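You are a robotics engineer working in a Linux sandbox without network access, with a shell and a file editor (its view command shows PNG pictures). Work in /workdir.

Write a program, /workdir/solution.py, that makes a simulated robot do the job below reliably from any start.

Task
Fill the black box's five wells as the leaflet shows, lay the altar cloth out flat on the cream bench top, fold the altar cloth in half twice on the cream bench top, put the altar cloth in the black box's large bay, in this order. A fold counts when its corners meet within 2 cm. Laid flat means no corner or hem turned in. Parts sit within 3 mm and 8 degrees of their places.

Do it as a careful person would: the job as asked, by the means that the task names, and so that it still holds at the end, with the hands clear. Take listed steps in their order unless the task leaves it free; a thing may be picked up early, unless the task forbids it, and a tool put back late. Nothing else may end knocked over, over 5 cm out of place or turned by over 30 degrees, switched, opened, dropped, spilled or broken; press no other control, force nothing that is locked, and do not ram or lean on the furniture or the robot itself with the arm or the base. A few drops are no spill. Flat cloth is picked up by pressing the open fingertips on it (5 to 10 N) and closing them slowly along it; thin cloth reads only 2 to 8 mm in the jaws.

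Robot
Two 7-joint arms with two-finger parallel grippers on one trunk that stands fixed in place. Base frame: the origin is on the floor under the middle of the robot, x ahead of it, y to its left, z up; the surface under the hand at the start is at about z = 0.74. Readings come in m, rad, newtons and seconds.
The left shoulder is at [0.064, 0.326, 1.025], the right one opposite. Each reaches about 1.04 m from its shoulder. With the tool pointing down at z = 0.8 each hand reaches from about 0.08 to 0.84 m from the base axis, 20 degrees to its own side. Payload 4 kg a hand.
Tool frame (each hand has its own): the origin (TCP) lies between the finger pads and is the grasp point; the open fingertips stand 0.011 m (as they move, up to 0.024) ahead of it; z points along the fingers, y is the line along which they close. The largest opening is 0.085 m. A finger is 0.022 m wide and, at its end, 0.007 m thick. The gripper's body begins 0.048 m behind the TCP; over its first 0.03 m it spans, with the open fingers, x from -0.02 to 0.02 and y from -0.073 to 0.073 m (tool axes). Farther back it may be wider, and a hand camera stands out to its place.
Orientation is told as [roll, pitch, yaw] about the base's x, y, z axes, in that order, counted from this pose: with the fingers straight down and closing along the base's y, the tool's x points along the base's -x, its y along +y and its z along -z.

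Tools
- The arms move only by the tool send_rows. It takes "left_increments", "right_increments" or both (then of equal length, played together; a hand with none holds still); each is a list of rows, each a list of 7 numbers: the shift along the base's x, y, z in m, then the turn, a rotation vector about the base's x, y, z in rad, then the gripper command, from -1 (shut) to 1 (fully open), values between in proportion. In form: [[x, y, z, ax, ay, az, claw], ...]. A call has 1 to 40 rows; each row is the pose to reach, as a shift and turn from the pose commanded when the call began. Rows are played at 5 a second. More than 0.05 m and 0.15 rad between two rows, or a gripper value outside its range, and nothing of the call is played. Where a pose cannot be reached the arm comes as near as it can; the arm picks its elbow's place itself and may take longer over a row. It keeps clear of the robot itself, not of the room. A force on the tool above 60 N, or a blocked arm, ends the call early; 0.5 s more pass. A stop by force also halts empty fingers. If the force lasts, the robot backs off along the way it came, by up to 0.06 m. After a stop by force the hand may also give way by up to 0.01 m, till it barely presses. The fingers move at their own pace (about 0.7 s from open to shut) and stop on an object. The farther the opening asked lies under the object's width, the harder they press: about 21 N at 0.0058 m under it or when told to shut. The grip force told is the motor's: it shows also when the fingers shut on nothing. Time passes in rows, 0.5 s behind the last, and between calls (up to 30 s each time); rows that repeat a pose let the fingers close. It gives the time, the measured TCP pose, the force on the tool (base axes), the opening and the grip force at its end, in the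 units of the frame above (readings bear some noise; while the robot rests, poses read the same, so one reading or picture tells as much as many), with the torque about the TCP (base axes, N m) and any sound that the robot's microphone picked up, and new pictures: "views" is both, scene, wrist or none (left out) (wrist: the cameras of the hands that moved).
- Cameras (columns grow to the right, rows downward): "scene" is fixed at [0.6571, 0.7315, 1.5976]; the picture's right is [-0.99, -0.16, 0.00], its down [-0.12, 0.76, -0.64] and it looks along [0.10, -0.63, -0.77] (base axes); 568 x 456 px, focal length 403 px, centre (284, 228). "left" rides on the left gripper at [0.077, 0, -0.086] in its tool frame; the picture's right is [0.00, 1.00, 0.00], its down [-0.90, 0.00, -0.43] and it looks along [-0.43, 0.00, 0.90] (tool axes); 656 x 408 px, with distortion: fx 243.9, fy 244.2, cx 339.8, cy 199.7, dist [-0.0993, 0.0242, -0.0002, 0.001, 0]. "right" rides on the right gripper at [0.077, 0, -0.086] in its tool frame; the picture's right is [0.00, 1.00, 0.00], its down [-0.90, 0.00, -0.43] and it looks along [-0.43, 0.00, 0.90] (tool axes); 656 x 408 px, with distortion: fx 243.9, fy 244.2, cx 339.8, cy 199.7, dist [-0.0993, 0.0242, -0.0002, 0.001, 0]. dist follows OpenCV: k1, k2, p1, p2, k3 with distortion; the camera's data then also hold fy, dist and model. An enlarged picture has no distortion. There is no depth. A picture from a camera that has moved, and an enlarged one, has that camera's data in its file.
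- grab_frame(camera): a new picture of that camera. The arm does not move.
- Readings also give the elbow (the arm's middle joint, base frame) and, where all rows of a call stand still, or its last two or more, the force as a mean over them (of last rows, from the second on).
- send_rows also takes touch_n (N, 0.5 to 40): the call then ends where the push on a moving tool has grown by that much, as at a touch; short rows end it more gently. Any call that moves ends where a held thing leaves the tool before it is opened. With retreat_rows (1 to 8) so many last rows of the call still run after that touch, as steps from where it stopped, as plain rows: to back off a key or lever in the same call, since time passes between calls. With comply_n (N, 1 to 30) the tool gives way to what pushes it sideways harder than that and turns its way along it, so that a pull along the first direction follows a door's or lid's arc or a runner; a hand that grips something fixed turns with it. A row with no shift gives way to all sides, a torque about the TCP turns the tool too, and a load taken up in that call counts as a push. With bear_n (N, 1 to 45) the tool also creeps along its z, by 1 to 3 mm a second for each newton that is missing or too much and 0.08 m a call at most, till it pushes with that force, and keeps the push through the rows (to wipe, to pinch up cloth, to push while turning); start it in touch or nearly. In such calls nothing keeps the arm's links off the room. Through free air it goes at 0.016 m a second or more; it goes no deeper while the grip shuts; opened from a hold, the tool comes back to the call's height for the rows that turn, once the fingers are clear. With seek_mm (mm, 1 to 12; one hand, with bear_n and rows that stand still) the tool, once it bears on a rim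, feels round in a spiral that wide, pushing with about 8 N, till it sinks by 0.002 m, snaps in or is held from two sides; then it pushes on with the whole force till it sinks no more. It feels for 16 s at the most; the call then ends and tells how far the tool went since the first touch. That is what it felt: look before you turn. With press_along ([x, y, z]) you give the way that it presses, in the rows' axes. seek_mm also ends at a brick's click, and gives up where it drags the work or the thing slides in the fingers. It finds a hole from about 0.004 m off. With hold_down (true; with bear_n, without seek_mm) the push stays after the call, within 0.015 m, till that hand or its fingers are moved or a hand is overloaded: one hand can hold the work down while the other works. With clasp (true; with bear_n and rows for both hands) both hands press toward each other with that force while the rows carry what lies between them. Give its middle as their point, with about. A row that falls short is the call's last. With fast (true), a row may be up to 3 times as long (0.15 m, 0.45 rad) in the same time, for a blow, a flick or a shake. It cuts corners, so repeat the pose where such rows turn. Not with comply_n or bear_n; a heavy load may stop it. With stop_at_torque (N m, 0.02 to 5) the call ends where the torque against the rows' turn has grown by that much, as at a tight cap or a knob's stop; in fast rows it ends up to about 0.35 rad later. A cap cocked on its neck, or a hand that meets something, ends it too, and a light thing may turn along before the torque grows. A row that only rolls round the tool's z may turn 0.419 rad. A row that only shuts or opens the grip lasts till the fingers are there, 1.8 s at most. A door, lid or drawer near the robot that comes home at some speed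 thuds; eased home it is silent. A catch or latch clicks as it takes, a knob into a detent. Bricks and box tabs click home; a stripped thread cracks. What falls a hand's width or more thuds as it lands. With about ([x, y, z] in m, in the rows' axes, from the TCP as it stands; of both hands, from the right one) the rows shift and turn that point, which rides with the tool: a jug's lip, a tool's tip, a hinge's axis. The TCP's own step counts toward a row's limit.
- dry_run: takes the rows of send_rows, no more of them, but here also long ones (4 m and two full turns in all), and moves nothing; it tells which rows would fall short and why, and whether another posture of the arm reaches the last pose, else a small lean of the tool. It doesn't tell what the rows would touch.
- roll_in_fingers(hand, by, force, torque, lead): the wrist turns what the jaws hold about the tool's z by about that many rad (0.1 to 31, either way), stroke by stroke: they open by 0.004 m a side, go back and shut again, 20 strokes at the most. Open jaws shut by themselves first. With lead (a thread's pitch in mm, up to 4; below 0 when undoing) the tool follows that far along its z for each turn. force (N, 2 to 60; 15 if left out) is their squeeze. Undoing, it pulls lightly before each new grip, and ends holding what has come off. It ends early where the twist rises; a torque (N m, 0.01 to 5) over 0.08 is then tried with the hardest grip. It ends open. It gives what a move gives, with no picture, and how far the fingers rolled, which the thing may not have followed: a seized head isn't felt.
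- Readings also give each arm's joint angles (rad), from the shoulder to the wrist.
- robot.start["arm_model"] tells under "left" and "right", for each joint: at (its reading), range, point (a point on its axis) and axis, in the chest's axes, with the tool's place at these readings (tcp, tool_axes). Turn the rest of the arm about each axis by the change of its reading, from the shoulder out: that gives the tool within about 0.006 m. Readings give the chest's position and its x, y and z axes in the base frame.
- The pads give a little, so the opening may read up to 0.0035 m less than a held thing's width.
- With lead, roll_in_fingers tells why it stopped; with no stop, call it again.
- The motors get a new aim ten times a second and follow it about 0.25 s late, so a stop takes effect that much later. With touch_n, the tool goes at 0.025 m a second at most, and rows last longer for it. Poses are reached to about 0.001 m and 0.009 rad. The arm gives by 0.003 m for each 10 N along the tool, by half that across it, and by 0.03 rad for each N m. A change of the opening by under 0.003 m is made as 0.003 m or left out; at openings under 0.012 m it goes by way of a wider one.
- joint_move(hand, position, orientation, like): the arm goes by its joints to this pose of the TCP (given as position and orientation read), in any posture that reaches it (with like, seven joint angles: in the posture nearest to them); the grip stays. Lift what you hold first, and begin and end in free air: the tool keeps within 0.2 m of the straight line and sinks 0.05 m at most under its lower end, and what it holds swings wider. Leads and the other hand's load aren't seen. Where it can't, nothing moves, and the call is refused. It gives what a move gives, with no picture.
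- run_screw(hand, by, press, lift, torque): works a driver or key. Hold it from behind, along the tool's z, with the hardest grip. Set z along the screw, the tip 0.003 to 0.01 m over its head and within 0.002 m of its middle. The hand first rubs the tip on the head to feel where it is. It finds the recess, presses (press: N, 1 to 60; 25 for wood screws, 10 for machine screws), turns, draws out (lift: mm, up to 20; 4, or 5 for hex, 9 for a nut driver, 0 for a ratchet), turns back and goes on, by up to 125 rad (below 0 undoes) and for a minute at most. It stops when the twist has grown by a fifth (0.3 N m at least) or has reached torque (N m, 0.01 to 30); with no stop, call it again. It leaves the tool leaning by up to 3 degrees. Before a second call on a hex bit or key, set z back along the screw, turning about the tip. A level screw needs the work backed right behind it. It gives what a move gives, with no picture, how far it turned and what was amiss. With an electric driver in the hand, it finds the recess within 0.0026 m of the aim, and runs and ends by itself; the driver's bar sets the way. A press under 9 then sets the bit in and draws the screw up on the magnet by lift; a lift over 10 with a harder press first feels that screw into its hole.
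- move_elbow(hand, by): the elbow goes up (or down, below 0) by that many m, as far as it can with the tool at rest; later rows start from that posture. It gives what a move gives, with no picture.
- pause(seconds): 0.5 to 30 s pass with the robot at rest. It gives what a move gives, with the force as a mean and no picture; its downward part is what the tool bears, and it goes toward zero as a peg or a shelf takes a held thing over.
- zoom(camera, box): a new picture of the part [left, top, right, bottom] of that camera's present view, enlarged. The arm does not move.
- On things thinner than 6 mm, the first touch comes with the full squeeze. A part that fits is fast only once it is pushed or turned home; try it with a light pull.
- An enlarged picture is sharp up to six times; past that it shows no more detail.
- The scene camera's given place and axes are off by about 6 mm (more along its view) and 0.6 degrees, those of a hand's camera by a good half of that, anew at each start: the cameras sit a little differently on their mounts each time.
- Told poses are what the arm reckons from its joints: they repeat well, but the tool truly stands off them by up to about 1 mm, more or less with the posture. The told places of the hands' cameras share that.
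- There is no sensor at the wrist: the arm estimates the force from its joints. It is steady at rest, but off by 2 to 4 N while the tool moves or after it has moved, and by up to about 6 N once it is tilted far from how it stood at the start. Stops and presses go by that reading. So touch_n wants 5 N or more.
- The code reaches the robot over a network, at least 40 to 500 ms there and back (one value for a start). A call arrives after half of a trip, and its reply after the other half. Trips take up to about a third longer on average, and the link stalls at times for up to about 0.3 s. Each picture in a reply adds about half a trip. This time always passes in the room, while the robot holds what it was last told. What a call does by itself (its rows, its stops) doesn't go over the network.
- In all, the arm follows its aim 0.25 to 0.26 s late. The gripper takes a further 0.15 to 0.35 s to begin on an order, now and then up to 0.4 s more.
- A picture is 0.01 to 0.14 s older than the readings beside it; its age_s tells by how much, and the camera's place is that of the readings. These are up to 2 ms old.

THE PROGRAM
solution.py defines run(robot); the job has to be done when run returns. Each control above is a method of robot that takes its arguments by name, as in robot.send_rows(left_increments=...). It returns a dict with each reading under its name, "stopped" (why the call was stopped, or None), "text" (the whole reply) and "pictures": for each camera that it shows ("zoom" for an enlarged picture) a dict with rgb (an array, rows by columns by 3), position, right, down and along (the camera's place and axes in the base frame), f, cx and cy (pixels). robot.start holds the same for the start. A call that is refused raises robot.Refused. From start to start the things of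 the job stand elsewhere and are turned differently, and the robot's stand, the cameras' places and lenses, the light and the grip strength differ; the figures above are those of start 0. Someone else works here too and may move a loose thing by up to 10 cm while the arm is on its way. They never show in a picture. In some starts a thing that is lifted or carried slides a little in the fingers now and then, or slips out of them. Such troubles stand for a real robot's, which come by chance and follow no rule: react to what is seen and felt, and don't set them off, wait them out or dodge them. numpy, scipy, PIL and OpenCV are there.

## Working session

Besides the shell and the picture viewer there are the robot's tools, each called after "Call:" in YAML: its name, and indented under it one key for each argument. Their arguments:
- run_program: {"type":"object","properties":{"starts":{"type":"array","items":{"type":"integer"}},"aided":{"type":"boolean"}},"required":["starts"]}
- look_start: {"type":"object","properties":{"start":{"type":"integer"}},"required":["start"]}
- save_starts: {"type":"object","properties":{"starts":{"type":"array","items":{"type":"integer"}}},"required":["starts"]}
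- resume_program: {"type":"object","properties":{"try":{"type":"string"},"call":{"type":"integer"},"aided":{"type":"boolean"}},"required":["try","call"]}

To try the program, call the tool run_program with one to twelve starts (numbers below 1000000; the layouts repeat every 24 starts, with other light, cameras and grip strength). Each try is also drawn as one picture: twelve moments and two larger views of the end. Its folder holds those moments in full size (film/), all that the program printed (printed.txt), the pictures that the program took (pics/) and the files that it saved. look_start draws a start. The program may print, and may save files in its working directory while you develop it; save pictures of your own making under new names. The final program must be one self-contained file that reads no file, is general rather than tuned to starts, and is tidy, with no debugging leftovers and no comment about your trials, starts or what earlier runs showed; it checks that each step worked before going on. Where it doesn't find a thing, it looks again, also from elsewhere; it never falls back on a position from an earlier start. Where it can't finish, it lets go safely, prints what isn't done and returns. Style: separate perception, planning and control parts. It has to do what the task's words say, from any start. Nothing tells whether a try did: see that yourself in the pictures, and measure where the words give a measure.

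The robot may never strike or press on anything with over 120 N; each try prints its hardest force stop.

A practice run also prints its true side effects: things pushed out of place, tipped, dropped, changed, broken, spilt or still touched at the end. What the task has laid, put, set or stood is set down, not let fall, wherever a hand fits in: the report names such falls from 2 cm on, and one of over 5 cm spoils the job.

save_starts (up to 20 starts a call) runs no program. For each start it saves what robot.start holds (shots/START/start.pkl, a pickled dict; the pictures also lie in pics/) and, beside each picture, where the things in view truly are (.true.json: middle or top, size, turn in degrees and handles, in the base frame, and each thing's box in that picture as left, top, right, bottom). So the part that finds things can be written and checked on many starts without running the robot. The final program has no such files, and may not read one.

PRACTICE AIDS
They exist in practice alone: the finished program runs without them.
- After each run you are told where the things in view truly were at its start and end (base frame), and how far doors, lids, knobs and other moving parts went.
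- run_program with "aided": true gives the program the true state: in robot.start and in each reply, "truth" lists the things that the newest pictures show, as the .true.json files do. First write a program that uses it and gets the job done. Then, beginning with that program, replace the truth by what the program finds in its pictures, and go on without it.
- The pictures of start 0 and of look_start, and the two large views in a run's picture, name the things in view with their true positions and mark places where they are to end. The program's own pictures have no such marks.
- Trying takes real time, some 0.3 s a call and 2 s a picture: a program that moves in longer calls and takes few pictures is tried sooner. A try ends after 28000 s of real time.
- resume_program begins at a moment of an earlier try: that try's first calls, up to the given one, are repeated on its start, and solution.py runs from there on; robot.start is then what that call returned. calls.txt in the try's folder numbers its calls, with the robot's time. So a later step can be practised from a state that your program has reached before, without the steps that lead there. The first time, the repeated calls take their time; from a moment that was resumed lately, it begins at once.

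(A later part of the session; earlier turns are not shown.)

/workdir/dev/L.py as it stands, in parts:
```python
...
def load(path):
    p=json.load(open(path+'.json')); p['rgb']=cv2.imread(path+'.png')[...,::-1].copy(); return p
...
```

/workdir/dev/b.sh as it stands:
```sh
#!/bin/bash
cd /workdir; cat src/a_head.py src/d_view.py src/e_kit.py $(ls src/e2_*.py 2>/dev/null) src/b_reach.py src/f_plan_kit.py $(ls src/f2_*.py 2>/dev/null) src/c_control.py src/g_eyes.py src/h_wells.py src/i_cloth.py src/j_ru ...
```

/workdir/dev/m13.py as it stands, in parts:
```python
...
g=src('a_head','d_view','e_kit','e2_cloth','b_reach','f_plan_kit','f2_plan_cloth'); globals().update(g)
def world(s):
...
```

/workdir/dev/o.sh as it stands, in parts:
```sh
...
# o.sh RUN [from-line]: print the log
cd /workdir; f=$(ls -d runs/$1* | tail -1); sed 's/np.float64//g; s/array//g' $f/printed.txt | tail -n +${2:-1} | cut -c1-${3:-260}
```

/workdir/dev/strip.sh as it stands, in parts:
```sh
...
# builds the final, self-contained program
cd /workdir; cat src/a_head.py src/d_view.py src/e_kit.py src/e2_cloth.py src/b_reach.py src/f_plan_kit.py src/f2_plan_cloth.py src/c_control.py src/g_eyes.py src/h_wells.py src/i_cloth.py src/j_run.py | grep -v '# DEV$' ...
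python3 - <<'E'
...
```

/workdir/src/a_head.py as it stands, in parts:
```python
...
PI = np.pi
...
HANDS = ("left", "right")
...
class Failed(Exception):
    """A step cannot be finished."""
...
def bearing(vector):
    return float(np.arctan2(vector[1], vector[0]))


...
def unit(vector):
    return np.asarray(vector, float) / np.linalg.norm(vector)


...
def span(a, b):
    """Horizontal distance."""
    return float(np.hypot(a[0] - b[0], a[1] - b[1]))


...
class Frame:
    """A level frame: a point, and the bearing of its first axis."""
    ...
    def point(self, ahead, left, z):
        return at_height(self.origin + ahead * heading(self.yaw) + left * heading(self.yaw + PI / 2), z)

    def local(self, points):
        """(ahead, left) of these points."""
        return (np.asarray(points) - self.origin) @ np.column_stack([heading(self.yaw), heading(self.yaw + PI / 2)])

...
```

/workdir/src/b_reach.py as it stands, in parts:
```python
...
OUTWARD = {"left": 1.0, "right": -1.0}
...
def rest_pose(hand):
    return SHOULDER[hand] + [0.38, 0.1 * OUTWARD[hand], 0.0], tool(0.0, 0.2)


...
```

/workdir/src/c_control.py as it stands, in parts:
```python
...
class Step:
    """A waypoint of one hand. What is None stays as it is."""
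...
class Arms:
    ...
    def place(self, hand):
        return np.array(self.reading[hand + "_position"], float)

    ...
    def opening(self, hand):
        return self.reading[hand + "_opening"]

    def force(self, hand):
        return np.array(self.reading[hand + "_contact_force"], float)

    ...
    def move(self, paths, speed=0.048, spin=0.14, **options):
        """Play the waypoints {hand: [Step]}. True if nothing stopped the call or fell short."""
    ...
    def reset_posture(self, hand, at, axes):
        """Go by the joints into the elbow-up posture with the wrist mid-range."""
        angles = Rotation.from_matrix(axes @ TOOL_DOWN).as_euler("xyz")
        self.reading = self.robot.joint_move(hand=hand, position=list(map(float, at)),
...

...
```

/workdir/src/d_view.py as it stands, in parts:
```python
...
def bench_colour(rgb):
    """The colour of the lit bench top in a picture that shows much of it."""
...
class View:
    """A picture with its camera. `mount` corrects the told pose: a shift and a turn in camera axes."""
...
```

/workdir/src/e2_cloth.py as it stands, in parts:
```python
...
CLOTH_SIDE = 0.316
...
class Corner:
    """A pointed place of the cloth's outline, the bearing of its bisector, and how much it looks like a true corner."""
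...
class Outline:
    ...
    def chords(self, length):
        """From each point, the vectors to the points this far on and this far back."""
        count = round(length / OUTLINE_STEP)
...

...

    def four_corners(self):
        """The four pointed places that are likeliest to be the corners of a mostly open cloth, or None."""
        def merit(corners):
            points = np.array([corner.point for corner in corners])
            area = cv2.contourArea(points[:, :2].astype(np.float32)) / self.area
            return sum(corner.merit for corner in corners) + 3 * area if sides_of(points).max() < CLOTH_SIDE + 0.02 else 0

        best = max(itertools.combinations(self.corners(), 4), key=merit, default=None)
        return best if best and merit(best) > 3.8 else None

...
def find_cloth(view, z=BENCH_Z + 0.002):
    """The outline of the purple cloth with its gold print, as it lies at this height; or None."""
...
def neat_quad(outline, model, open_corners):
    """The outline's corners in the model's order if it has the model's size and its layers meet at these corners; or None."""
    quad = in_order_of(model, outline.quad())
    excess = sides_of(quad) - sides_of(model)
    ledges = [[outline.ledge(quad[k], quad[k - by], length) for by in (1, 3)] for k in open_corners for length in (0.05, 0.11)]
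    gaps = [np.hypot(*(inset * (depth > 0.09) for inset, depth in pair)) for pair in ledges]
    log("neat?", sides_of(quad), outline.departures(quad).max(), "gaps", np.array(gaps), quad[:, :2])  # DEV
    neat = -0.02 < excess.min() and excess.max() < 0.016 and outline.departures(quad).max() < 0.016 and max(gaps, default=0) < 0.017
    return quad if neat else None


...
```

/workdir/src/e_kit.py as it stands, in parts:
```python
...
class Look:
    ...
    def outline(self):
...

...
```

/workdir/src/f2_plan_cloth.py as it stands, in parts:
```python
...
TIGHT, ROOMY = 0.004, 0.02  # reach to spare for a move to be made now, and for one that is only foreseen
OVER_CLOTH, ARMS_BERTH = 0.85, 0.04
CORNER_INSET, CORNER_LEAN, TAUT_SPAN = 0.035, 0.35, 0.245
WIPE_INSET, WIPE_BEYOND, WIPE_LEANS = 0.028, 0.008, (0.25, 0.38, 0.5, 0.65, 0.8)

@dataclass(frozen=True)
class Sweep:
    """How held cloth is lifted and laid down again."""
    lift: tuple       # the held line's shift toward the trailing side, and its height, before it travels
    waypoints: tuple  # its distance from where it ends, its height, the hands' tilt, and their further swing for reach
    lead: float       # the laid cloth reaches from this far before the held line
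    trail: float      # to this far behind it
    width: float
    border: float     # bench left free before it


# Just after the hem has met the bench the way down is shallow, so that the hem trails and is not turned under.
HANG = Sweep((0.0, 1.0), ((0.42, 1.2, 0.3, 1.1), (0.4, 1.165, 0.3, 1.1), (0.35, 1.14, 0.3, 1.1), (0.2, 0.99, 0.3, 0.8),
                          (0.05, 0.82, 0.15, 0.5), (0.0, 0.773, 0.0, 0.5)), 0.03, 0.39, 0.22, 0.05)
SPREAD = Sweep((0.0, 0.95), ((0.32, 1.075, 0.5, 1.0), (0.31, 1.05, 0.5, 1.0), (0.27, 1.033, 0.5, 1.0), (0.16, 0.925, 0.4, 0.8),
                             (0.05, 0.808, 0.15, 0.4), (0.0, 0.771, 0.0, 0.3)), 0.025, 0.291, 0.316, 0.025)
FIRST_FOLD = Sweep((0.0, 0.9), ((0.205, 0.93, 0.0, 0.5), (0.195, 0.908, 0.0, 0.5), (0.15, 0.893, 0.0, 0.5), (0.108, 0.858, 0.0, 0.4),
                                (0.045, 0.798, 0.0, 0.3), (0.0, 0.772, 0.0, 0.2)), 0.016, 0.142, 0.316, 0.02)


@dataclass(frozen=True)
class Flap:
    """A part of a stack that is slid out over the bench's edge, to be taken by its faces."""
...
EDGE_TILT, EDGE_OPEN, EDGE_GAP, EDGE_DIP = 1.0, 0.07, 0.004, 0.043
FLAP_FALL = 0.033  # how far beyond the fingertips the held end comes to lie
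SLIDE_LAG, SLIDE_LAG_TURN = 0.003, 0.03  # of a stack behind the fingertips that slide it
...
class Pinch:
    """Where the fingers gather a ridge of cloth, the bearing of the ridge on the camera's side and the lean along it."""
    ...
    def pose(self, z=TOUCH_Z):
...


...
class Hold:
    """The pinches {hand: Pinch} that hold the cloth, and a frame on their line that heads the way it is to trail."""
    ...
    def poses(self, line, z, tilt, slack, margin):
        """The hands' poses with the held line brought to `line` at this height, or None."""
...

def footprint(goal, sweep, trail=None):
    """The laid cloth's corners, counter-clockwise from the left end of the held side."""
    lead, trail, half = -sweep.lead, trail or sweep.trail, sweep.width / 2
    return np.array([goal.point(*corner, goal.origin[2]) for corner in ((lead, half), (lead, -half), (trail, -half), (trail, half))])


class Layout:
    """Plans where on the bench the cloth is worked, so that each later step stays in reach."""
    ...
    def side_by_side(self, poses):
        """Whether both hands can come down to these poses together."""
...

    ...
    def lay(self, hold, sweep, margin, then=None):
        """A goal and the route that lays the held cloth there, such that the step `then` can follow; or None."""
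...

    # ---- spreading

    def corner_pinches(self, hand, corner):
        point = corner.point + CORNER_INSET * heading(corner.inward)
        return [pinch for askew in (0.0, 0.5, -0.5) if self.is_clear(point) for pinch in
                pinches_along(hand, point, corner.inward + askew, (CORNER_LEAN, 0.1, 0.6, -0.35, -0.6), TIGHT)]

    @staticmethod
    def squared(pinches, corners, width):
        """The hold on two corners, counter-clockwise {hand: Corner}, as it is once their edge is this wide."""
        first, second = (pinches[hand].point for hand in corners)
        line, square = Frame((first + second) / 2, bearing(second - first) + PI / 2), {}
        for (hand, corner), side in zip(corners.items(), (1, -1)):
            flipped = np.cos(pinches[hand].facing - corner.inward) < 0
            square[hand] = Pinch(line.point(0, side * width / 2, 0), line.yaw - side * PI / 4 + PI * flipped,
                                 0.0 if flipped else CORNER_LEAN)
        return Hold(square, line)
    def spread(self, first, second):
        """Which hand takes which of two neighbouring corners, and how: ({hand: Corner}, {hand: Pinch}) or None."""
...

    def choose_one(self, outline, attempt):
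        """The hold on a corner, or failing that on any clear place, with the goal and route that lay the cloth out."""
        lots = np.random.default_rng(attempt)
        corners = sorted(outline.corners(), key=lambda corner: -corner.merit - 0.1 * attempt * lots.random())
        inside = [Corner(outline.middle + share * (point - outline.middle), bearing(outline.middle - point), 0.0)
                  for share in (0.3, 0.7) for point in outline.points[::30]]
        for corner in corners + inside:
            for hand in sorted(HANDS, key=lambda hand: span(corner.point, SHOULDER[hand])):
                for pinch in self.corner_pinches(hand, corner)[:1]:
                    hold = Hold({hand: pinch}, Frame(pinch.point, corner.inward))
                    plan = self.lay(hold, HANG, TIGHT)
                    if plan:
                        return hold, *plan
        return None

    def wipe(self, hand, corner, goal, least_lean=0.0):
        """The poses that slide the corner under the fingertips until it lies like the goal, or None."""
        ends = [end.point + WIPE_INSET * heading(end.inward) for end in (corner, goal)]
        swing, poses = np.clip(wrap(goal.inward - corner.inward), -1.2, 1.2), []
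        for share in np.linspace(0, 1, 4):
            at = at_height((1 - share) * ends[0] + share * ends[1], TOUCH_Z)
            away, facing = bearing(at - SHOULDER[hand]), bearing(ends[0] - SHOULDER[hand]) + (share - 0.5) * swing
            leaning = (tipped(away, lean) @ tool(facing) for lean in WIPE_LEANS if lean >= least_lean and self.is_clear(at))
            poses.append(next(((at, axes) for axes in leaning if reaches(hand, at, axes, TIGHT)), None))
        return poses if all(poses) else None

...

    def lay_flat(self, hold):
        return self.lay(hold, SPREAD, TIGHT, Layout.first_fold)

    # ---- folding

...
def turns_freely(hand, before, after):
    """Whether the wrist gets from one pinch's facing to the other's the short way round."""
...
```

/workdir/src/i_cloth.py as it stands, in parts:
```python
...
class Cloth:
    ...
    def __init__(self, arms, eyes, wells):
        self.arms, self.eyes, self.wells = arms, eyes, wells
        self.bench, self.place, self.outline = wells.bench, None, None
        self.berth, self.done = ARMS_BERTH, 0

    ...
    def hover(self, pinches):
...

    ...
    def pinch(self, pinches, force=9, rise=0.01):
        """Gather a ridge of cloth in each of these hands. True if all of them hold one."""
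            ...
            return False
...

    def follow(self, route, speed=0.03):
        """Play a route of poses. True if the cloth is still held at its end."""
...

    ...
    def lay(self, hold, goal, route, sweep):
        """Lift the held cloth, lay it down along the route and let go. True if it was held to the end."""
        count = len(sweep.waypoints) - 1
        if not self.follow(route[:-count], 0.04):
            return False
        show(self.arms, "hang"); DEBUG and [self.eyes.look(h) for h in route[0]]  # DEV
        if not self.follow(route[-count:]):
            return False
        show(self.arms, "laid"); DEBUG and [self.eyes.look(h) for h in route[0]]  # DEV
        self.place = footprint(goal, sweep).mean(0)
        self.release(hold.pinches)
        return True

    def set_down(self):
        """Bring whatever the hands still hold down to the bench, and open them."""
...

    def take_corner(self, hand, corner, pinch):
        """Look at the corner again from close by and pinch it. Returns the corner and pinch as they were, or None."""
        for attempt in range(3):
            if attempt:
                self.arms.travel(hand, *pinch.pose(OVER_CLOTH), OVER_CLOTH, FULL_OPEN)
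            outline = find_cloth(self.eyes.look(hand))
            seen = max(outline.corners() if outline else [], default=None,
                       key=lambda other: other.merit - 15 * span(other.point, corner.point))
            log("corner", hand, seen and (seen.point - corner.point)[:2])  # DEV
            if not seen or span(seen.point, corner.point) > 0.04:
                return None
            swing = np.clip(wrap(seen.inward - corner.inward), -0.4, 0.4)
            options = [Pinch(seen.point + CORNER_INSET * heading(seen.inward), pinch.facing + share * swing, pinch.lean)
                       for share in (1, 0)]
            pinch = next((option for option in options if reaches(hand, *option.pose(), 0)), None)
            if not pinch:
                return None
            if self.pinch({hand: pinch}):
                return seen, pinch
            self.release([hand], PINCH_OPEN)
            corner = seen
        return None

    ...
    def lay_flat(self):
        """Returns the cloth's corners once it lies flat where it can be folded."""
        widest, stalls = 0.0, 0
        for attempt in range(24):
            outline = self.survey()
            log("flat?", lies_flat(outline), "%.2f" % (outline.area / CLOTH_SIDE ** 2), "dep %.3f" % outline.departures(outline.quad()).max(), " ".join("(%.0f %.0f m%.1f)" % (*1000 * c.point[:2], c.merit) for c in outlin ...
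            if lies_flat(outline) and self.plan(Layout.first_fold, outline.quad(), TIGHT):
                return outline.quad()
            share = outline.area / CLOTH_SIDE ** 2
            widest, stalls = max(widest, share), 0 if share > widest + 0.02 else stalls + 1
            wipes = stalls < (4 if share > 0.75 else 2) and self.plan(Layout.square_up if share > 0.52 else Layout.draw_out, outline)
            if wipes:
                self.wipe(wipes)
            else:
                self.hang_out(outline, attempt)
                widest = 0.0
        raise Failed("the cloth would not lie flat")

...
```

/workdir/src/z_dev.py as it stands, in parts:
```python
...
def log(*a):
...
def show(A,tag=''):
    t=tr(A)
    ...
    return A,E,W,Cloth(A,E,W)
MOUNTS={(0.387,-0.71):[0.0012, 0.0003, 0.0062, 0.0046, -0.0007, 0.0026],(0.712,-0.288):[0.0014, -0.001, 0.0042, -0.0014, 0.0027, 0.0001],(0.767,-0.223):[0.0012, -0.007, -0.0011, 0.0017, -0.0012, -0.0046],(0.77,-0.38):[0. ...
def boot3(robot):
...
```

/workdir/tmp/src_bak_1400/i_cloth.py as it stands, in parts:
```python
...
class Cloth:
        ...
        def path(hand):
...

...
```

View /workdir/runs/081_start22/film.png

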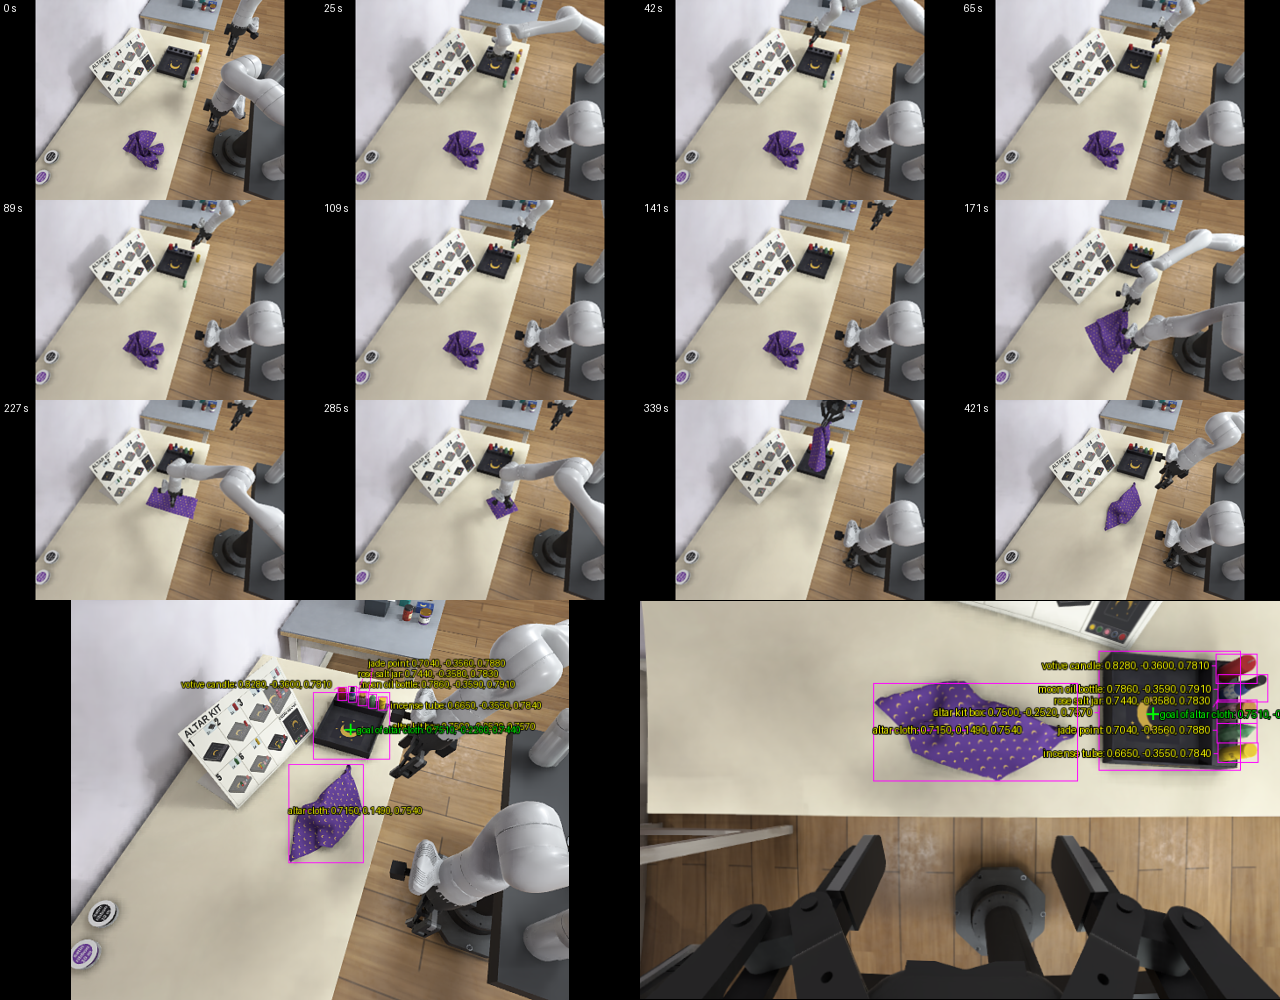

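```bash
cd /workdir && for r in runs/06[0-9]* runs/07* runs/08*; do l=$(grep -h "\] left open\|\] slid open\|\] released open 0.5\|neat?" $r/printed.txt | sed 's/\[\[.*//' | cut -c1-150); [ -n "$l" ] && echo "== $r" && echo "$l"; done | tail -120
```

```text
== runs/072_start3
[232.0] released open 0.52 top 0.751 (0.709 0.164 0.743) (0.714 -0.149 0.748) (0.713 -0.153 0.751) (0.713 0.159 0.744) 01:313 02:317 03:6 12:5 13:308 
[236.6] neat? [0.3086, 0.1574, 0.3167, 0.1596] 0.0046 
[251.0] slid open 0.51 top 0.751 (0.519 0.083 0.733) (0.827 0.077 0.748) (0.831 0.077 0.751) (0.523 0.086 0.740) 01:308 02:313 03:9 12:5 13:304 23:308
[280.0] left open 0.26 top 0.757 (0.826 0.082 0.748) (0.828 0.079 0.744) (0.831 0.078 0.747) (0.828 0.083 0.747) 01:5 02:6 03:2 12:4 13:5 23:6
[283.1] neat? [0.1573, 0.1603, 0.1556, 0.1568] 0.0034 
[301.4] slid open 0.27 top 0.756 (0.503 0.000 0.735) (0.507 0.006 0.726) (0.504 0.007 0.727) (0.501 0.001 0.733) 01:12 02:11 03:3 12:3 13:10 23:9
[337.4] left open 0.27 top 0.76 (0.697 -0.419 0.752) (0.690 -0.421 0.748) (0.690 -0.420 0.749) (0.695 -0.421 0.750) 01:8 02:8 03:3 12:1 13:5 23:5
[340.3] neat? [0.1586, 0.1625, 0.1586, 0.1625] 0.0052 
== runs/073_start8
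[465.9] released open 0.51 top 0.757 (0.655 0.219 0.746) (0.656 -0.093 0.747) (0.659 -0.097 0.751) (0.663 0.214 0.745) 01:312 02:316 03:9 12:6 13:307 
[469.9] neat? [0.312, 0.1548, 0.3194, 0.1563] 0.0052 
[485.2] slid open 0.51 top 0.757 (0.781 -0.007 0.746) (0.473 -0.014 0.738) (0.467 -0.018 0.738) (0.776 -0.016 0.746) 01:308 02:314 03:10 12:7 13:303 2
[515.2] left open 0.28 top 0.768 (0.778 -0.006 0.741) (0.765 -0.011 0.746) (0.787 -0.009 0.741) (0.773 -0.015 0.741) 01:15 02:9 03:10 12:23 13:10 23:1
[518.4] neat? [0.157, 0.1544, 0.1606, 0.1643] 0.0054 
[538.4] slid open 0.27 top 0.767 (0.456 0.064 0.736) (0.462 0.076 0.744) (0.449 0.061 0.735) (0.455 0.073 0.737) 01:16 02:8 03:9 12:22 13:10 23:14
[573.4] left open 0.27 top 0.764 (0.650 -0.347 0.749) (0.657 -0.328 0.751) (0.652 -0.351 0.750) (0.649 -0.342 0.750) 01:20 02:5 03:5 12:24 13:16 23:9
[575.5] neat? [0.1644, 0.1661, 0.1644, 0.1661] 0.008 
== runs/074_start8
[203.2] released open 0.59 top 0.782 (0.494 0.330 0.741) (0.669 0.110 0.741) (0.801 0.212 0.741) (0.782 0.430 0.741) 01:281 02:329 03:305 12:167 13:33
== runs/076_start14
[217.3] released open 0.51 top 0.756 (708 316 2) (713 1 4) (712 -8 6) (714 308 2) 315 324 10 9 307 316
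[221.2] neat? [0.3165, 0.1579, 0.3183, 0.1556] 0.005 gaps [0.0, 0.0] 
[235.3] slid open 0.51 top 0.753 (834 47 2) (521 47 -5) (514 46 -7) (826 41 2) 313 320 10 7 305 312
[271.3] left open 0.26 top 0.77 (835 46 1) (824 43 5) (843 44 2) (827 40 1) 12 8 10 19 6 17
[275.4] neat? [0.1576, 0.1554, 0.1619, 0.1583] 0.0041 gaps [0.0133] 
[293.7] slid open 0.27 top 0.771 (507 121 -1) (512 131 5) (500 116 0) (509 130 0) 13 9 9 20 6 17
[325.4] left open 0.26 top 0.769 (697 -265 5) (696 -249 10) (697 -269 6) (694 -257 6) 17 4 9 20 9 12
[328.6] neat? [0.1624, 0.1624, 0.1624, 0.1624] 0.0072 gaps [0.0188] 
== runs/076_start6
[231.4] released open 0.52 top 0.756 (660 223 3) (661 -94 5) (662 -98 8) (665 214 3) 317 321 10 5 308 312
[235.4] neat? [0.3125, 0.1593, 0.3214, 0.1536] 0.0055 gaps [0.0, 0.006] 
[248.7] slid open 0.51 top 0.751 (464 134 -8) (776 139 6) (780 141 8) (470 139 0) 312 316 11 5 306 310
[278.5] left open 0.27 top 0.76 (771 140 7) (777 140 4) (780 141 6) (769 142 6) 7 9 3 4 8 11
[282.4] neat? [0.1604, 0.1616, 0.1554, 0.1555] 0.0031 gaps [0.0081] 
[302.1] slid open 0.27 top 0.757 (455 56 -3) (454 61 -13) (451 62 -13) (455 53 -5) 11 12 4 3 11 13
[334.8] left open 0.26 top 0.763 (644 -335 11) (637 -343 9) (633 -341 10) (645 -339 10) 11 13 4 5 9 12
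[337.7] neat? [0.1612, 0.1641, 0.1612, 0.1641] 0.0069 gaps [0.0138] 
== runs/080_start16
[280.2] neat? [0.3042, 0.1545, 0.3167, 0.1529] 0.0078 gaps [0.003, 0.0] 
[296.6] slid open 0.49 top 0.753 (758 -411 1) (785 -383 1) (582 -161 -18) (548 -181 -1) 39 306 311 301 311 43
[326.7] left open 0.26 top 0.766 (757 -412 1) (786 -384 1) (769 -407 23) (765 -418 7) 40 26 12 36 40 20
[329.6] neat? [0.1562, 0.154, 0.1542, 0.1586] 0.0032 gaps [0.0115] 
[353.6] slid open 0.27 top 0.766 (593 -123 -11) (592 -161 0) (587 -129 21) (583 -121 3) 40 33 17 39 41 20
[390.3] left open 0.26 top 0.784 (305 -716 27) (318 -723 6) (319 -718 44) (310 -723 37) 26 22 13 38 32 12
[392.9] neat? [0.1602, 0.1629, 0.1602, 0.1629] 0.0071 gaps [0.0179] 
== runs/081_start22
[210.7] released open 0.53 top 0.756 (710 255 2) (708 -61 4) (712 -68 7) (714 245 2) 316 323 11 9 306 313
[215.3] neat? [0.3124, 0.159, 0.3192, 0.1547] 0.0046 gaps [0.0, 0.0, 0.0, 0.004] 
[228.8] slid open 0.51 top 0.747 (514 167 -9) (826 167 5) (832 170 7) (520 171 0) 312 318 12 7 306 312
[262.3] left open 0.27 top 0.764 (822 169 6) (825 168 3) (831 171 6) (819 170 5) 4 9 3 7 7 12
[267.0] neat? [0.1578, 0.1637, 0.1539, 0.156] 0.004 gaps [0.0079, 0.0071] 
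[285.6] slid open 0.28 top 0.758 (504 90 -2) (506 95 -13) (498 95 -14) (504 88 -3) 12 14 2 8 12 14
[317.2] left open 0.27 top 0.765 (681 -296 11) (674 -305 8) (669 -305 10) (683 -300 10) 12 15 5 5 10 15
[320.2] neat? [0.1629, 0.1638, 0.1629, 0.1638] 0.0073 gaps [0.0182, 0.0163] grep: runs/077_start16/printed.txt: No such file or directory
```

```bash
cd /workdir && sed -i 's/^FLAP_FALL = 0.033/FLAP_FALL = 0.026/' src/f2_plan_cloth.py && sed -i 's/max(gaps, default=0) < 0.017/max(gaps, default=0) < 0.022/' src/e2_cloth.py && ls runs/081_start22/pics | grep png | tail -22; tail -62 runs/081_start22/calls.txt | cut -c1-110; cat dev/grid.py
```

```text
138_zoom.png
140_right.png
151_right.png
152_zoom.png
160_right.png
161_zoom.png
173_right.png
174_zoom.png
176_right.png
184_right.png
185_zoom.png
191_right.png
197_right.png
198_zoom.png
200_right.png
201_zoom.png
213_right.png
214_zoom.png
226_right.png
227_zoom.png
238_right.png
239_zoom.png
139 262.3 s joint_move
140 267.0 s send_rows
141 267.0 s grab_frame
142 267.2 s zoom
143 270.4 s send_rows
144 270.4 s grab_frame
145 274.5 s send_rows
146 276.2 s send_rows
147 277.8 s send_rows
148 284.6 s send_rows
149 285.6 s send_rows
150 289.6 s send_rows
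151 289.7 s grab_frame
152 289.8 s zoom
153 295.1 s send_rows
154 297.6 s send_rows
155 299.8 s send_rows
156 305.0 s send_rows
157 305.1 s grab_frame
158 309.2 s send_rows
159 311.6 s send_rows
160 317.2 s joint_move
161 320.2 s send_rows
162 320.2 s grab_frame
163 320.4 s zoom
164 322.8 s send_rows
165 322.9 s grab_frame
166 323.2 s zoom
167 325.4 s send_rows
168 326.9 s send_rows
169 328.1 s send_rows
170 332.4 s send_rows
171 333.6 s send_rows
172 339.1 s send_rows
173 344.5 s send_rows
174 347.4 s send_rows
175 349.5 s send_rows
176 354.2 s send_rows
177 354.3 s grab_frame
178 354.5 s zoom
179 358.3 s send_rows
180 359.8 s send_rows
181 361.3 s send_rows
182 369.3 s send_rows
183 370.4 s send_rows
184 374.4 s send_rows
185 379.6 s send_rows
186 381.6 s send_rows
187 385.8 s send_rows
188 385.8 s grab_frame
189 386.0 s zoom
190 391.0 s send_rows
191 392.5 s send_rows
192 393.9 s send_rows
193 401.8 s send_rows
194 403.0 s send_rows
195 408.3 s send_rows
196 413.5 s send_rows
197 416.2 s send_rows
198 420.8 s send_rows
199 420.8 s grab_frame
200 421.0 s zoom
import sys,cv2,glob,numpy as np,os
# grid.py cols width pattern...   (patterns relative to runs/)
cols=int(sys.argv[1]); W=int(sys.argv[2]); fs=[]
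for p in sys.argv[3:]: fs+=sorted(glob.glob('/workdir/runs/'+p+'.png'))
ims=[]
for f in fs:
    im=cv2.imread(f); k=W/im.shape[1]; im=cv2.resize(im,(W,int(im.shape[0]*k)),interpolation=cv2.INTER_AREA if k<1 else cv2.INTER_CUBIC)
    cv2.putText(im,f.split('/')[3].split('start')[-1]+' '+os.path.basename(f)[:-4],(3,14),0,0.45,(0,0,255),1); ims.append(im)
H=max(i.shape[0] for i in ims); out=np.zeros(((len(ims)+cols-1)//cols*H,cols*W,3),np.uint8)
for k,i in enumerate(ims): out[k//cols*H:k//cols*H+i.shape[0],k%cols*W:k%cols*W+W]=i
cv2.imwrite('/workdir/tmp/a.png',out); print(len(fs),out.shape)
```

```bash
cd /workdir && python3 dev/grid.py 2 650 '081_start22/pics/201_zoom' '081_start22/pics/214_zoom' '081_start22/pics/227_zoom' '081_start22/pics/239_zoom'
```

```text
4 (816, 1300, 3)
```

View /workdir/tmp/a.png

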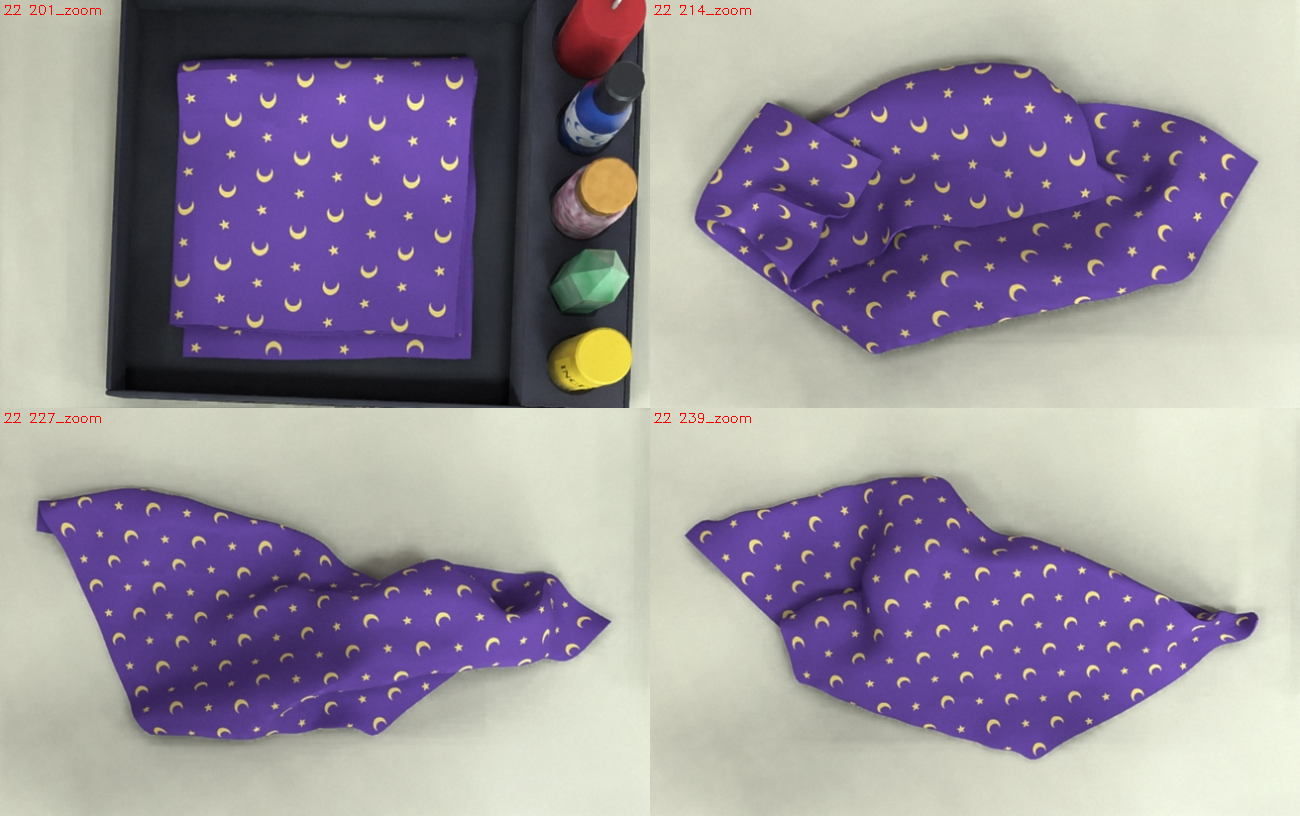

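```bash
cd /workdir && python3 - <<'E'
import re
p='src/f2_plan_cloth.py'; s=open(p).read()
s=s.replace("CORNER_INSET, CORNER_LEAN, TAUT_SPAN = 0.035, 0.35, 0.245","CORNER_INSET, CORNER_LEAN = 0.035, 0.35")
s=s.replace('''FIRST_FOLD = Sweep(''','''UNFURL = Sweep((0.0, 0.95), ((0.27, 1.02, 0.3, 1.0), (0.26, 0.985, 0.3, 1.0), (0.22, 0.965, 0.3, 1.0), (0.14, 0.895, 0.25, 0.8),
                             (0.05, 0.805, 0.1, 0.5), (0.0, 0.772, 0.0, 0.4)), 0.02, 0.22, 0.44, 0.02)
FIRST_FOLD = Sweep(''')
s=s.replace('''def footprint(goal, sweep, trail=None):''','''@dataclass(frozen=True)
class Stretch:
    """A way to hang the cloth from two corners."""
    span: float   # between the hands when the cloth is taut
    splay: float  # between each corner's bisector and the way the cloth trails
    sweep: Sweep

    def hold(self, pinches, corners, width):
        """The hold on the corners {hand: Corner}, the left one as seen along the trail first, with the hands this far apart."""
        first, second = (pinches[hand].point for hand in corners)
        line, square = Frame((first + second) / 2, bearing(second - first) + PI / 2), {}
        for (hand, corner), side in zip(corners.items(), (1, -1)):
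            flipped = np.cos(pinches[hand].facing - corner.inward) < 0
            square[hand] = Pinch(line.point(0, side * width / 2, 0), line.yaw - side * self.splay + PI * flipped,
                                 0.0 if flipped else CORNER_LEAN)
        return Hold(square, line)


BY_EDGE, BY_DIAGONAL = Stretch(0.245, PI / 4, SPREAD), Stretch(0.375, PI / 2, UNFURL)


def footprint(goal, sweep, trail=None):''')
a=s.index('    @staticmethod\n    def squared'); b=s.index('    def choose_one')
s=s[:a]+'''    def stretch(self, stretch, first, second):
        """Which hand takes which of the two corners, and how: (stretch, {hand: Corner}, {hand: Pinch}) or None."""
        for hands in sorted(itertools.permutations(HANDS), key=lambda hands: (second.point - first.point)[1] * OUTWARD[hands[0]]):
            corners = dict(zip(hands, (first, second)))
            for pair in itertools.product(*(self.corner_pinches(hand, corners[hand])[:4] for hand in hands)):
                pinches = dict(zip(hands, pair))
                hold = stretch.hold(pinches, corners, stretch.span)
                if (self.side_by_side({hand: pinch.pose() for hand, pinch in pinches.items()})
                        and all(turns_freely(hand, pinches[hand], hold.pinches[hand]) for hand in hands)
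                        and hold.poses(hold.line, 0.86, 0.0, 0.6, TIGHT) and self.lay_out(stretch, hold)):
                    return stretch, corners, pinches
        return None

    def lay_out(self, stretch, hold):
        return self.lay(hold, stretch.sweep, TIGHT, Layout.first_fold if stretch is BY_EDGE else None)

    def by_edge(self, outline, attempt):
        """The most promising stretch between neighbouring corners. Later attempts draw lots between close ones,
        so that none repeats for ever."""
        corners, lots = [corner for corner in outline.corners() if corner.merit > 0.4], np.random.default_rng(attempt)
        pairs = [(first, second) for first, second in zip(corners, corners[1:] + corners[:1])
                 if 0.24 < span(first.point, second.point) < CLOTH_SIDE + 0.015 and outline.area > 0.43 * CLOTH_SIDE ** 2]
        pairs.sort(key=lambda pair: -pair[0].merit - pair[1].merit - 0.1 * attempt * lots.random()
                   - 0.2 * np.sin(self.bench.yaw - bearing(pair[1].point - pair[0].point)))
        return next(filter(None, (self.stretch(BY_EDGE, *pair) for pair in pairs)), None)

    def by_diagonal(self, outline):
        """The stretch between the ends of a cloth that lies so long that these must be opposite corners."""
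        ends = sorted(outline.ends(), key=lambda end: -self.bench.local(end.point)[1])
        if span(ends[0].point, ends[1].point) < 0.355:
            return None
        return self.stretch(BY_DIAGONAL, *ends) or self.stretch(BY_DIAGONAL, *ends[::-1])

'''+s[b:]
s=s.replace('''    def lay_flat(self, hold):
        return self.lay(hold, SPREAD, TIGHT, Layout.first_fold)

''','')
open(p,'w').write(s)

p='src/e2_cloth.py'; s=open(p).read()
s=s.replace('''    def four_corners(self):''','''    def ends(self):
        """The two places that lie farthest apart, as corners."""
        spans, (on, back) = np.linalg.norm(self.points[:, None] - self.points, axis=-1), self.chords(0.05)
        return [Corner(self.points[index], bearing(unit(on[index]) + unit(back[index])), 1.0)
                for index in np.unravel_index(spans.argmax(), spans.shape)]

    def four_corners(self):''')
open(p,'w').write(s)

p='src/i_cloth.py'; s=open(p).read()
a=s.index('    def take_corner'); b=s.index('    def wipe(self')
s=s[:a]+'''    def spread(self, stretch, corners, pinches):
        """Take two corners, draw the cloth taut between them, let it hang and lay it out."""
        arms = self.arms
        log("spread", stretch.span, {h: (p.point[:2].round(3).tolist(), round(p.facing, 2), round(p.lean, 2)) for h, p in pinches.items()})  # DEV
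        if not (self.hover(pinches) and self.pinch(pinches)):
            return
        widths = min(span(*(pinch.point for pinch in pinches.values())), stretch.span - 0.045), stretch.span
        holds = (stretch.hold(pinches, corners, width) for width in widths)
        slack, taut = (hold.poses(hold.line, 0.86, 0.0, 0.6, 0) for hold in holds)
        if not (slack and taut and self.follow([slack])):
            return
        arms.move({hand: [Step(*pose)] for hand, pose in taut.items()}, touch_n=7)
        width = stretch.span - sum(span(arms.place(hand), pose[0]) for hand, pose in taut.items())
        log("stretched", width, [arms.force(h) for h in HANDS], [arms.opening(h) for h in HANDS]); show(arms)  # DEV
        hold = stretch.hold(pinches, corners, width)
        plan = self.holds(HANDS) and self.plan(Layout.lay_out, stretch, hold)
        if plan:
            self.lay(hold, *plan, stretch.sweep)

    def hang_out(self, outline, attempt):
        """Let the cloth hang so that its folds fall out. From one hand it comes to lie long, from its two ends
        as a triangle, and from two neighbouring corners open."""
        pair = self.plan(Layout.by_edge, outline, attempt) or self.plan(Layout.by_diagonal, outline)
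        single = not pair and self.plan(Layout.choose_one, outline, attempt)
        if pair:
            self.spread(*pair)
        elif not single:
            raise Failed("the cloth lies out of reach")
        elif self.hover(single[0].pinches) and self.pinch(single[0].pinches):
            self.lay(*single, HANG)
        self.set_down()

'''+s[b:]
s=s.replace('''            wipes = stalls < (4 if share > 0.75 else 2) and self.plan(Layout.square_up if share > 0.52 else Layout.draw_out, outline)
''','''            wipes = (stalls < (3 if share > 0.75 else 2) and (share > 0.64 or not self.lifted)
                     and self.plan(Layout.square_up if share > 0.52 else Layout.draw_out, outline))
''')
s=s.replace("self.berth, self.done = ARMS_BERTH, 0","self.berth, self.lifted, self.done = ARMS_BERTH, False, 0")
s=s.replace('''        count = len(sweep.waypoints) - 1
''','''        count, self.lifted = len(sweep.waypoints) - 1, True
''')
open(p,'w').write(s)
E
sed -i 's/^MOUNTS={/MOUNTS={(0.75,-0.252):[0.0022, 0.0006, 0.0022, 0.0016, -0.0012, -0.0021],/' src/z_dev.py
cat dev/m26.py; cat dev/L.py | head -30
```

```text
import sys; sys.path.insert(0,'dev'); from m13 import *
g['log']=lambda *a:None
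for pat in sys.argv[1:]:
  for f in sorted(glob.glob('runs/'+pat+'_zoom.png')):
    s=int(f.split('start')[1].split('/')[0]); bench,box,c=world(s%24); p=load(f[:-4]); ref=load(sorted(glob.glob(os.path.dirname(f)+'/*_right.png'))[-1][:-4])
    o=find_cloth(View(p,white=bench_colour(ref['rgb'])))
    if not o or o.area<0.028 or lies_flat(o): continue
    t=time.process_time(); share=o.area/CLOTH_SIDE**2
    w=next(filter(None,((Layout.square_up if share>0.52 else Layout.draw_out)(Layout(bench,box,'right',u),o) for u in (True,False))),None)
    print(f[5:],'%.2f'%share,w and {h[0]:([bench.local(q[k][0]).round(2).tolist() for k in (0,-1)],[round(float(np.arccos(-x[2,2])),2) for a,x in q]) for h,q in w.items()},'%.1fs'%(time.process_time()-t))
import json,glob,os,sys,numpy as np,cv2
def src(*names):
    g={}
    code=''.join(open('/workdir/src/'+n+'.py').read() for n in names)
    exec(compile(code,'src','exec'),g); return g
def load(path):
    p=json.load(open(path+'.json')); p['rgb']=cv2.imread(path+'.png')[...,::-1].copy(); return p
def run(prefix): return sorted(glob.glob('/workdir/runs/%s*'%prefix))[-1]
```

```bash
cd /workdir && cat > dev/m27.py <<'E'
import sys; sys.path.insert(0,'dev'); from m13 import *
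g['log']=lambda *a:None
for pat in sys.argv[1:]:
  for f in sorted(glob.glob('runs/'+pat+'_zoom.png')):
    s=int(f.split('start')[1].split('/')[0]); bench,box,c=world(s%24); p=load(f[:-4]); ref=load(sorted(glob.glob(os.path.dirname(f)+'/*_right.png'))[-1][:-4])
    o=find_cloth(View(p,white=bench_colour(ref['rgb'])))
    if not o: continue
    t=time.process_time(); share=o.area/CLOTH_SIDE**2
    P=lambda step,*a: next(filter(None,(step(Layout(bench,box,'right',u),*a) for u in (True,False))),None)
    e=o.ends(); print(f[5:],'%.2f'%share,'len %.3f'%span(e[0].point,e[1].point),end=' ')
    for w in (P(Layout.by_edge,o,0),P(Layout.by_diagonal,o)):
        print(w and {h[0]:(q.point[:2].round(2).tolist(),round(q.facing,2),round(q.lean,2)) for h,q in w[2].items()},end=' ')
    print('%.1fs'%(time.process_time()-t))
E
python3 dev/m27.py '081_start22/pics/2[0-3]*' '076_start14/pics/2*' | sed 's/np.float64//g'; cat dev/m13.py | head -30
```

```text
081_start22/pics/201_zoom.png 0.27 len 0.227 None None 0.0s
081_start22/pics/214_zoom.png 0.34 len 0.318 None None 0.0s
081_start22/pics/227_zoom.png 0.40 len 0.402 None {'l': ([0.76, 0.29], 1.13, (0.35)), 'r': ([0.7, -0.04], 1.53, (0.35))} 0.2s
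081_start22/pics/239_zoom.png 0.43 len 0.407 None {'l': ([0.76, 0.31], -1.78, (0.1)), 'r': ([0.7, -0.03], 1.73, (0.35))} 0.2s
076_start14/pics/202_zoom.png 0.26 len 0.221 None None 0.0s
076_start14/pics/215_zoom.png 0.31 len 0.299 None None 0.0s
076_start14/pics/227_zoom.png 0.29 len 0.352 None None 0.0s
076_start14/pics/235_zoom.png 0.31 len 0.360 None {'l': ([0.7, 0.47], -1.77, (0.35)), 'r': ([0.69, 0.18], 1.53, (0.6))} 0.1s
076_start14/pics/243_zoom.png 0.38 len 0.391 None {'l': ([0.74, 0.35], -2.08, (0.1)), 'r': ([0.7, 0.03], 1.58, (0.35))} 0.1s
076_start14/pics/253_zoom.png 0.37 len 0.387 None {'l': ([0.74, 0.35], -2.07, (0.1)), 'r': ([0.7, 0.03], 1.57, (0.35))} 0.1s
import sys,time; sys.path.insert(0,'dev'); from L import *
g=src('a_head','d_view','e_kit','e2_cloth','b_reach','f_plan_kit','f2_plan_cloth'); globals().update(g)
def world(s):
    T={}
    for f in glob.glob(f'shots/{s}/pics/*.true.json'):
        j=json.load(open(f))
        for t in (j if isinstance(j,list) else j['things']): T[t['name']]=t
    b=T['cream bench top']; yaw=wrap(np.radians(b['yaw']),PI); top=np.array(b.get('top',b.get('centre')))
    bench=Frame(heading(yaw)*(top@heading(yaw)-0.36),yaw)
    bx=T['altar kit box']; by=np.radians(bx['yaw']); box=Frame(at_height(np.array(bx['centre'])-0.026*heading(by),0.745),by)
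    return bench,box,np.array(T['altar cloth']['own_corners'])
def fmt(bench,plan):
    hold,goal,route=plan
    return '%s turn %.0f goal %s way %.0f'%({h[0]:(bench.local(p.point).round(2).tolist(),round(np.degrees(wrap(p.facing-bench.yaw))),round(p.lean,2)) for h,p in hold.pinches.items()},np.degrees(wrap(goal.yaw-hold.line.yaw)),bench.local(goal.origin).round(2).tolist(),np.degrees(wrap(goal.yaw-bench.yaw)))
if __name__=='__main__':
  for s in map(int,sys.argv[1:]):
    bench,box,c=world(s); L=Layout(bench,box,'right'); print('== start',s)
    C=[Corner(c[0],bench.yaw-1.0,1),Corner(c[1],bench.yaw+0.6,1),Corner(c[2]+0.15*heading(bench.yaw-1.9),bench.yaw+1.1,1)]
    for i in (0,1):
        t=time.process_time(); r=L.spread(C[i],C[i+1]); print('pair',i,bool(r),'%.1f s'%(time.process_time()-t))
        if not r: continue
        hold=L.squared(r[1],r[0],TAUT_SPAN); goal,route=L.lay_flat(hold); print('  spread',fmt(bench,(hold,goal,route)))
        p=L.first_fold(footprint(goal,SPREAD),TIGHT); print('  fold1',fmt(bench,p))
        p=L.second_fold(footprint(p[1],FIRST_FOLD),TIGHT); print('  fold2',fmt(bench,p))
        p=L.stow(footprint(p[1],SECOND_FOLD),TIGHT); print('  stow',fmt(bench,p))
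```

```bash
cd /workdir && cat > dev/e59.py <<'E'
DEBUG=False; STOP=9
def run(robot):
    A,E,W,C=boot3(robot); CAP[0]=A.reading['time_s']+190; C.lifted=True
    for h in HANDS: A.reset_posture(h,*rest_pose(h))
    try: C.lay_flat(); log('DONE')
    except (ZeroDivisionError,Failed) as e: print('stop',e)
    show(A,'end'); log('cpu',_time.process_time(),'real',_time.time()-_T0)
E
dev/b.sh e59
```

```text
(no output)
```

Call:
run_program:
  starts: [22]
  aided: true

```text
start 22: the program ran to its end; ended at 194 s after 67 calls; force stops 0; side effects: ak cloth is still touched; picture: runs/082_start22/film.png
truly, at the start (base frame, m): altar kit box middle [0.749, -0.249, 0.757], turned -92.0 degrees; votive candle middle [0.585, -0.2, 0.769], turned -75.0 degrees; moon oil bottle middle [0.6, -0.142, 0.779], turned -109.0 degrees; rose salt jar middle [0.595, -0.387, 0.771], turned -60.0 degrees; jade point middle [0.632, -0.057, 0.776], turned -61.0 degrees; incense tube middle [0.599, -0.322, 0.772], turned -101.0 degrees; altar cloth middle [0.727, 0.449, 0.761], its own corners [[0.628, 0.523, 0.742], [0.646, 0.375, 0.741], [0.698, 0.328, 0.741], [0.849, 0.48, 0.741]], 33% lying open; cream bench top top [0.9, 0.15, 0.74], turned 180.0 degrees; black box's large bay top [0.75, -0.223, 0.744], turned 178.0 degrees
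truly, at the end (base frame, m): altar kit box middle [0.749, -0.249, 0.757], turned -92.0 degrees; votive candle middle [0.585, -0.2, 0.769], turned -75.0 degrees; moon oil bottle middle [0.6, -0.142, 0.779], turned -109.0 degrees; rose salt jar middle [0.595, -0.387, 0.771], turned -60.0 degrees; jade point middle [0.612, -0.092, 0.752], turned -31.0 degrees; incense tube middle [0.599, -0.322, 0.772], turned -101.0 degrees; altar cloth middle [0.619, 0.131, 0.75], its own corners [[0.757, 0.131, 0.741], [0.579, -0.045, 0.754], [0.736, 0.131, 0.743], [0.59, 0.364, 0.763]], 42% lying open; cream bench top top [0.9, 0.15, 0.74], turned 180.0 degrees; black box's large bay top [0.75, -0.223, 0.744], turned 178.0 degrees; leaflet middle [1.03, 0.0, 0.873], turned -106.0 degrees
152 1) (569 361 3) 263 31 286 293 409 290
[ 90.7] flat? False 0.47 dep 0.149 (768 151 m0.6) (574 363 m0.4) (554 -60 m0.9)
[ 90.7] spread 0.375 {'left': ([0.58, 0.329], -1.39, np.float64(0.35)), 'right': ([0.565, -0.026], 1.25, np.float64(0.35))}
[110.4] eased [0.0032, 0.0043]
[113.5] stretched 0.374 [array([-0.2,  0.2,  1. ]), array([-1.5,  2.2,  0.7])] [0.0032, 0.0041]
[113.5]  open 0.3 top 0.868 (687 139 1) (566 -46 128) (707 153 1) (582 373 117) 255 24 281 275 419 278
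[116.5] hang open 0.19 top 1.026 (891 141 82) (839 -49 286) (890 149 83) (843 371 276) 284 8 305 288 420 298
[120.1] laid open 0.43 top 0.779 (753 147 1) (580 -47 39) (763 156 1) (581 373 29) 263 13 285 276 420 285
[122.5] released open 0.45 top 0.773 (753 147 1) (549 -30 33) (763 156 1) (553 356 14) 272 13 290 285 386 290
[126.2] survey open 0.45 top 0.773 (753 147 1) (549 -30 33) (763 156 1) (553 356 14) 272 13 290 285 386 290
[126.2] flat? False 0.43 dep 0.138 (761 156 m0.7) (547 357 m0.8) (544 -38 m0.7) (575 -49 m0.4)
[126.2] spread 0.375 {'left': ([0.563, 0.326], -1.12, np.float64(0.35)), 'right': ([0.572, -0.014], 1.66, np.float64(0.35))}
[146.7] eased [0.0024, 0.0024]
[149.5] stretched 0.3731 [array([-0.7, -1.1, -0.2]), array([-2.4,  2.3, -0.2])] [0.0024, 0.0024]
[149.5]  open 0.27 top 0.866 (681 148 1) (559 -51 114) (690 156 1) (571 372 119) 259 12 276 270 423 273
[152.4] hang open 0.24 top 1.024 (911 140 79) (831 -55 265) (913 154 100) (850 364 281) 281 25 308 279 420 284
[156.2] laid open 0.41 top 0.78 (754 140 1) (566 -61 23) (754 146 2) (590 365 32) 276 6 280 280 427 275
[158.5] released open 0.45 top 0.772 (756 135 1) (552 -46 17) (756 141 2) (546 338 16) 273 6 292 277 384 288
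[162.8] survey open 0.45 top 0.772 (756 135 1) (552 -46 17) (756 141 2) (546 338 16) 273 6 292 277 384 288
[162.8] flat? False 0.42 dep 0.102 (541 340 m0.8) (559 -66 m0.5) (586 -66 m0.2)
[162.8] spread 0.375 {'left': ([0.556, 0.309], -1.13, np.float64(0.35)), 'right': ([0.58, -0.031], 1.69, np.float64(0.35))}
[184.1] eased [0.0019, 0.0024]
[187.1] stretched 0.3727 [array([-1.1, -3.1, -0.9]), array([-3. ,  2.2,  0.1])] [0.0019, 0.0024]
[187.1]  open 0.29 top 0.874 (696 128 1) (580 -55 102) (665 136 3) (564 353 110) 239 32 283 231 408 262
[190.2] hang open 0.21 top 1.036 (899 131 77) (848 -44 261) (906 147 131) (855 362 275) 259 57 307 238 406 264
stop division by zero
[193.8] end open 0.42 top 0.789 (757 131 1) (579 -45 14) (736 131 3) (590 364 23) 251 21 288 236 409 276
[193.8] cpu 10.7623 real 710.5316
```

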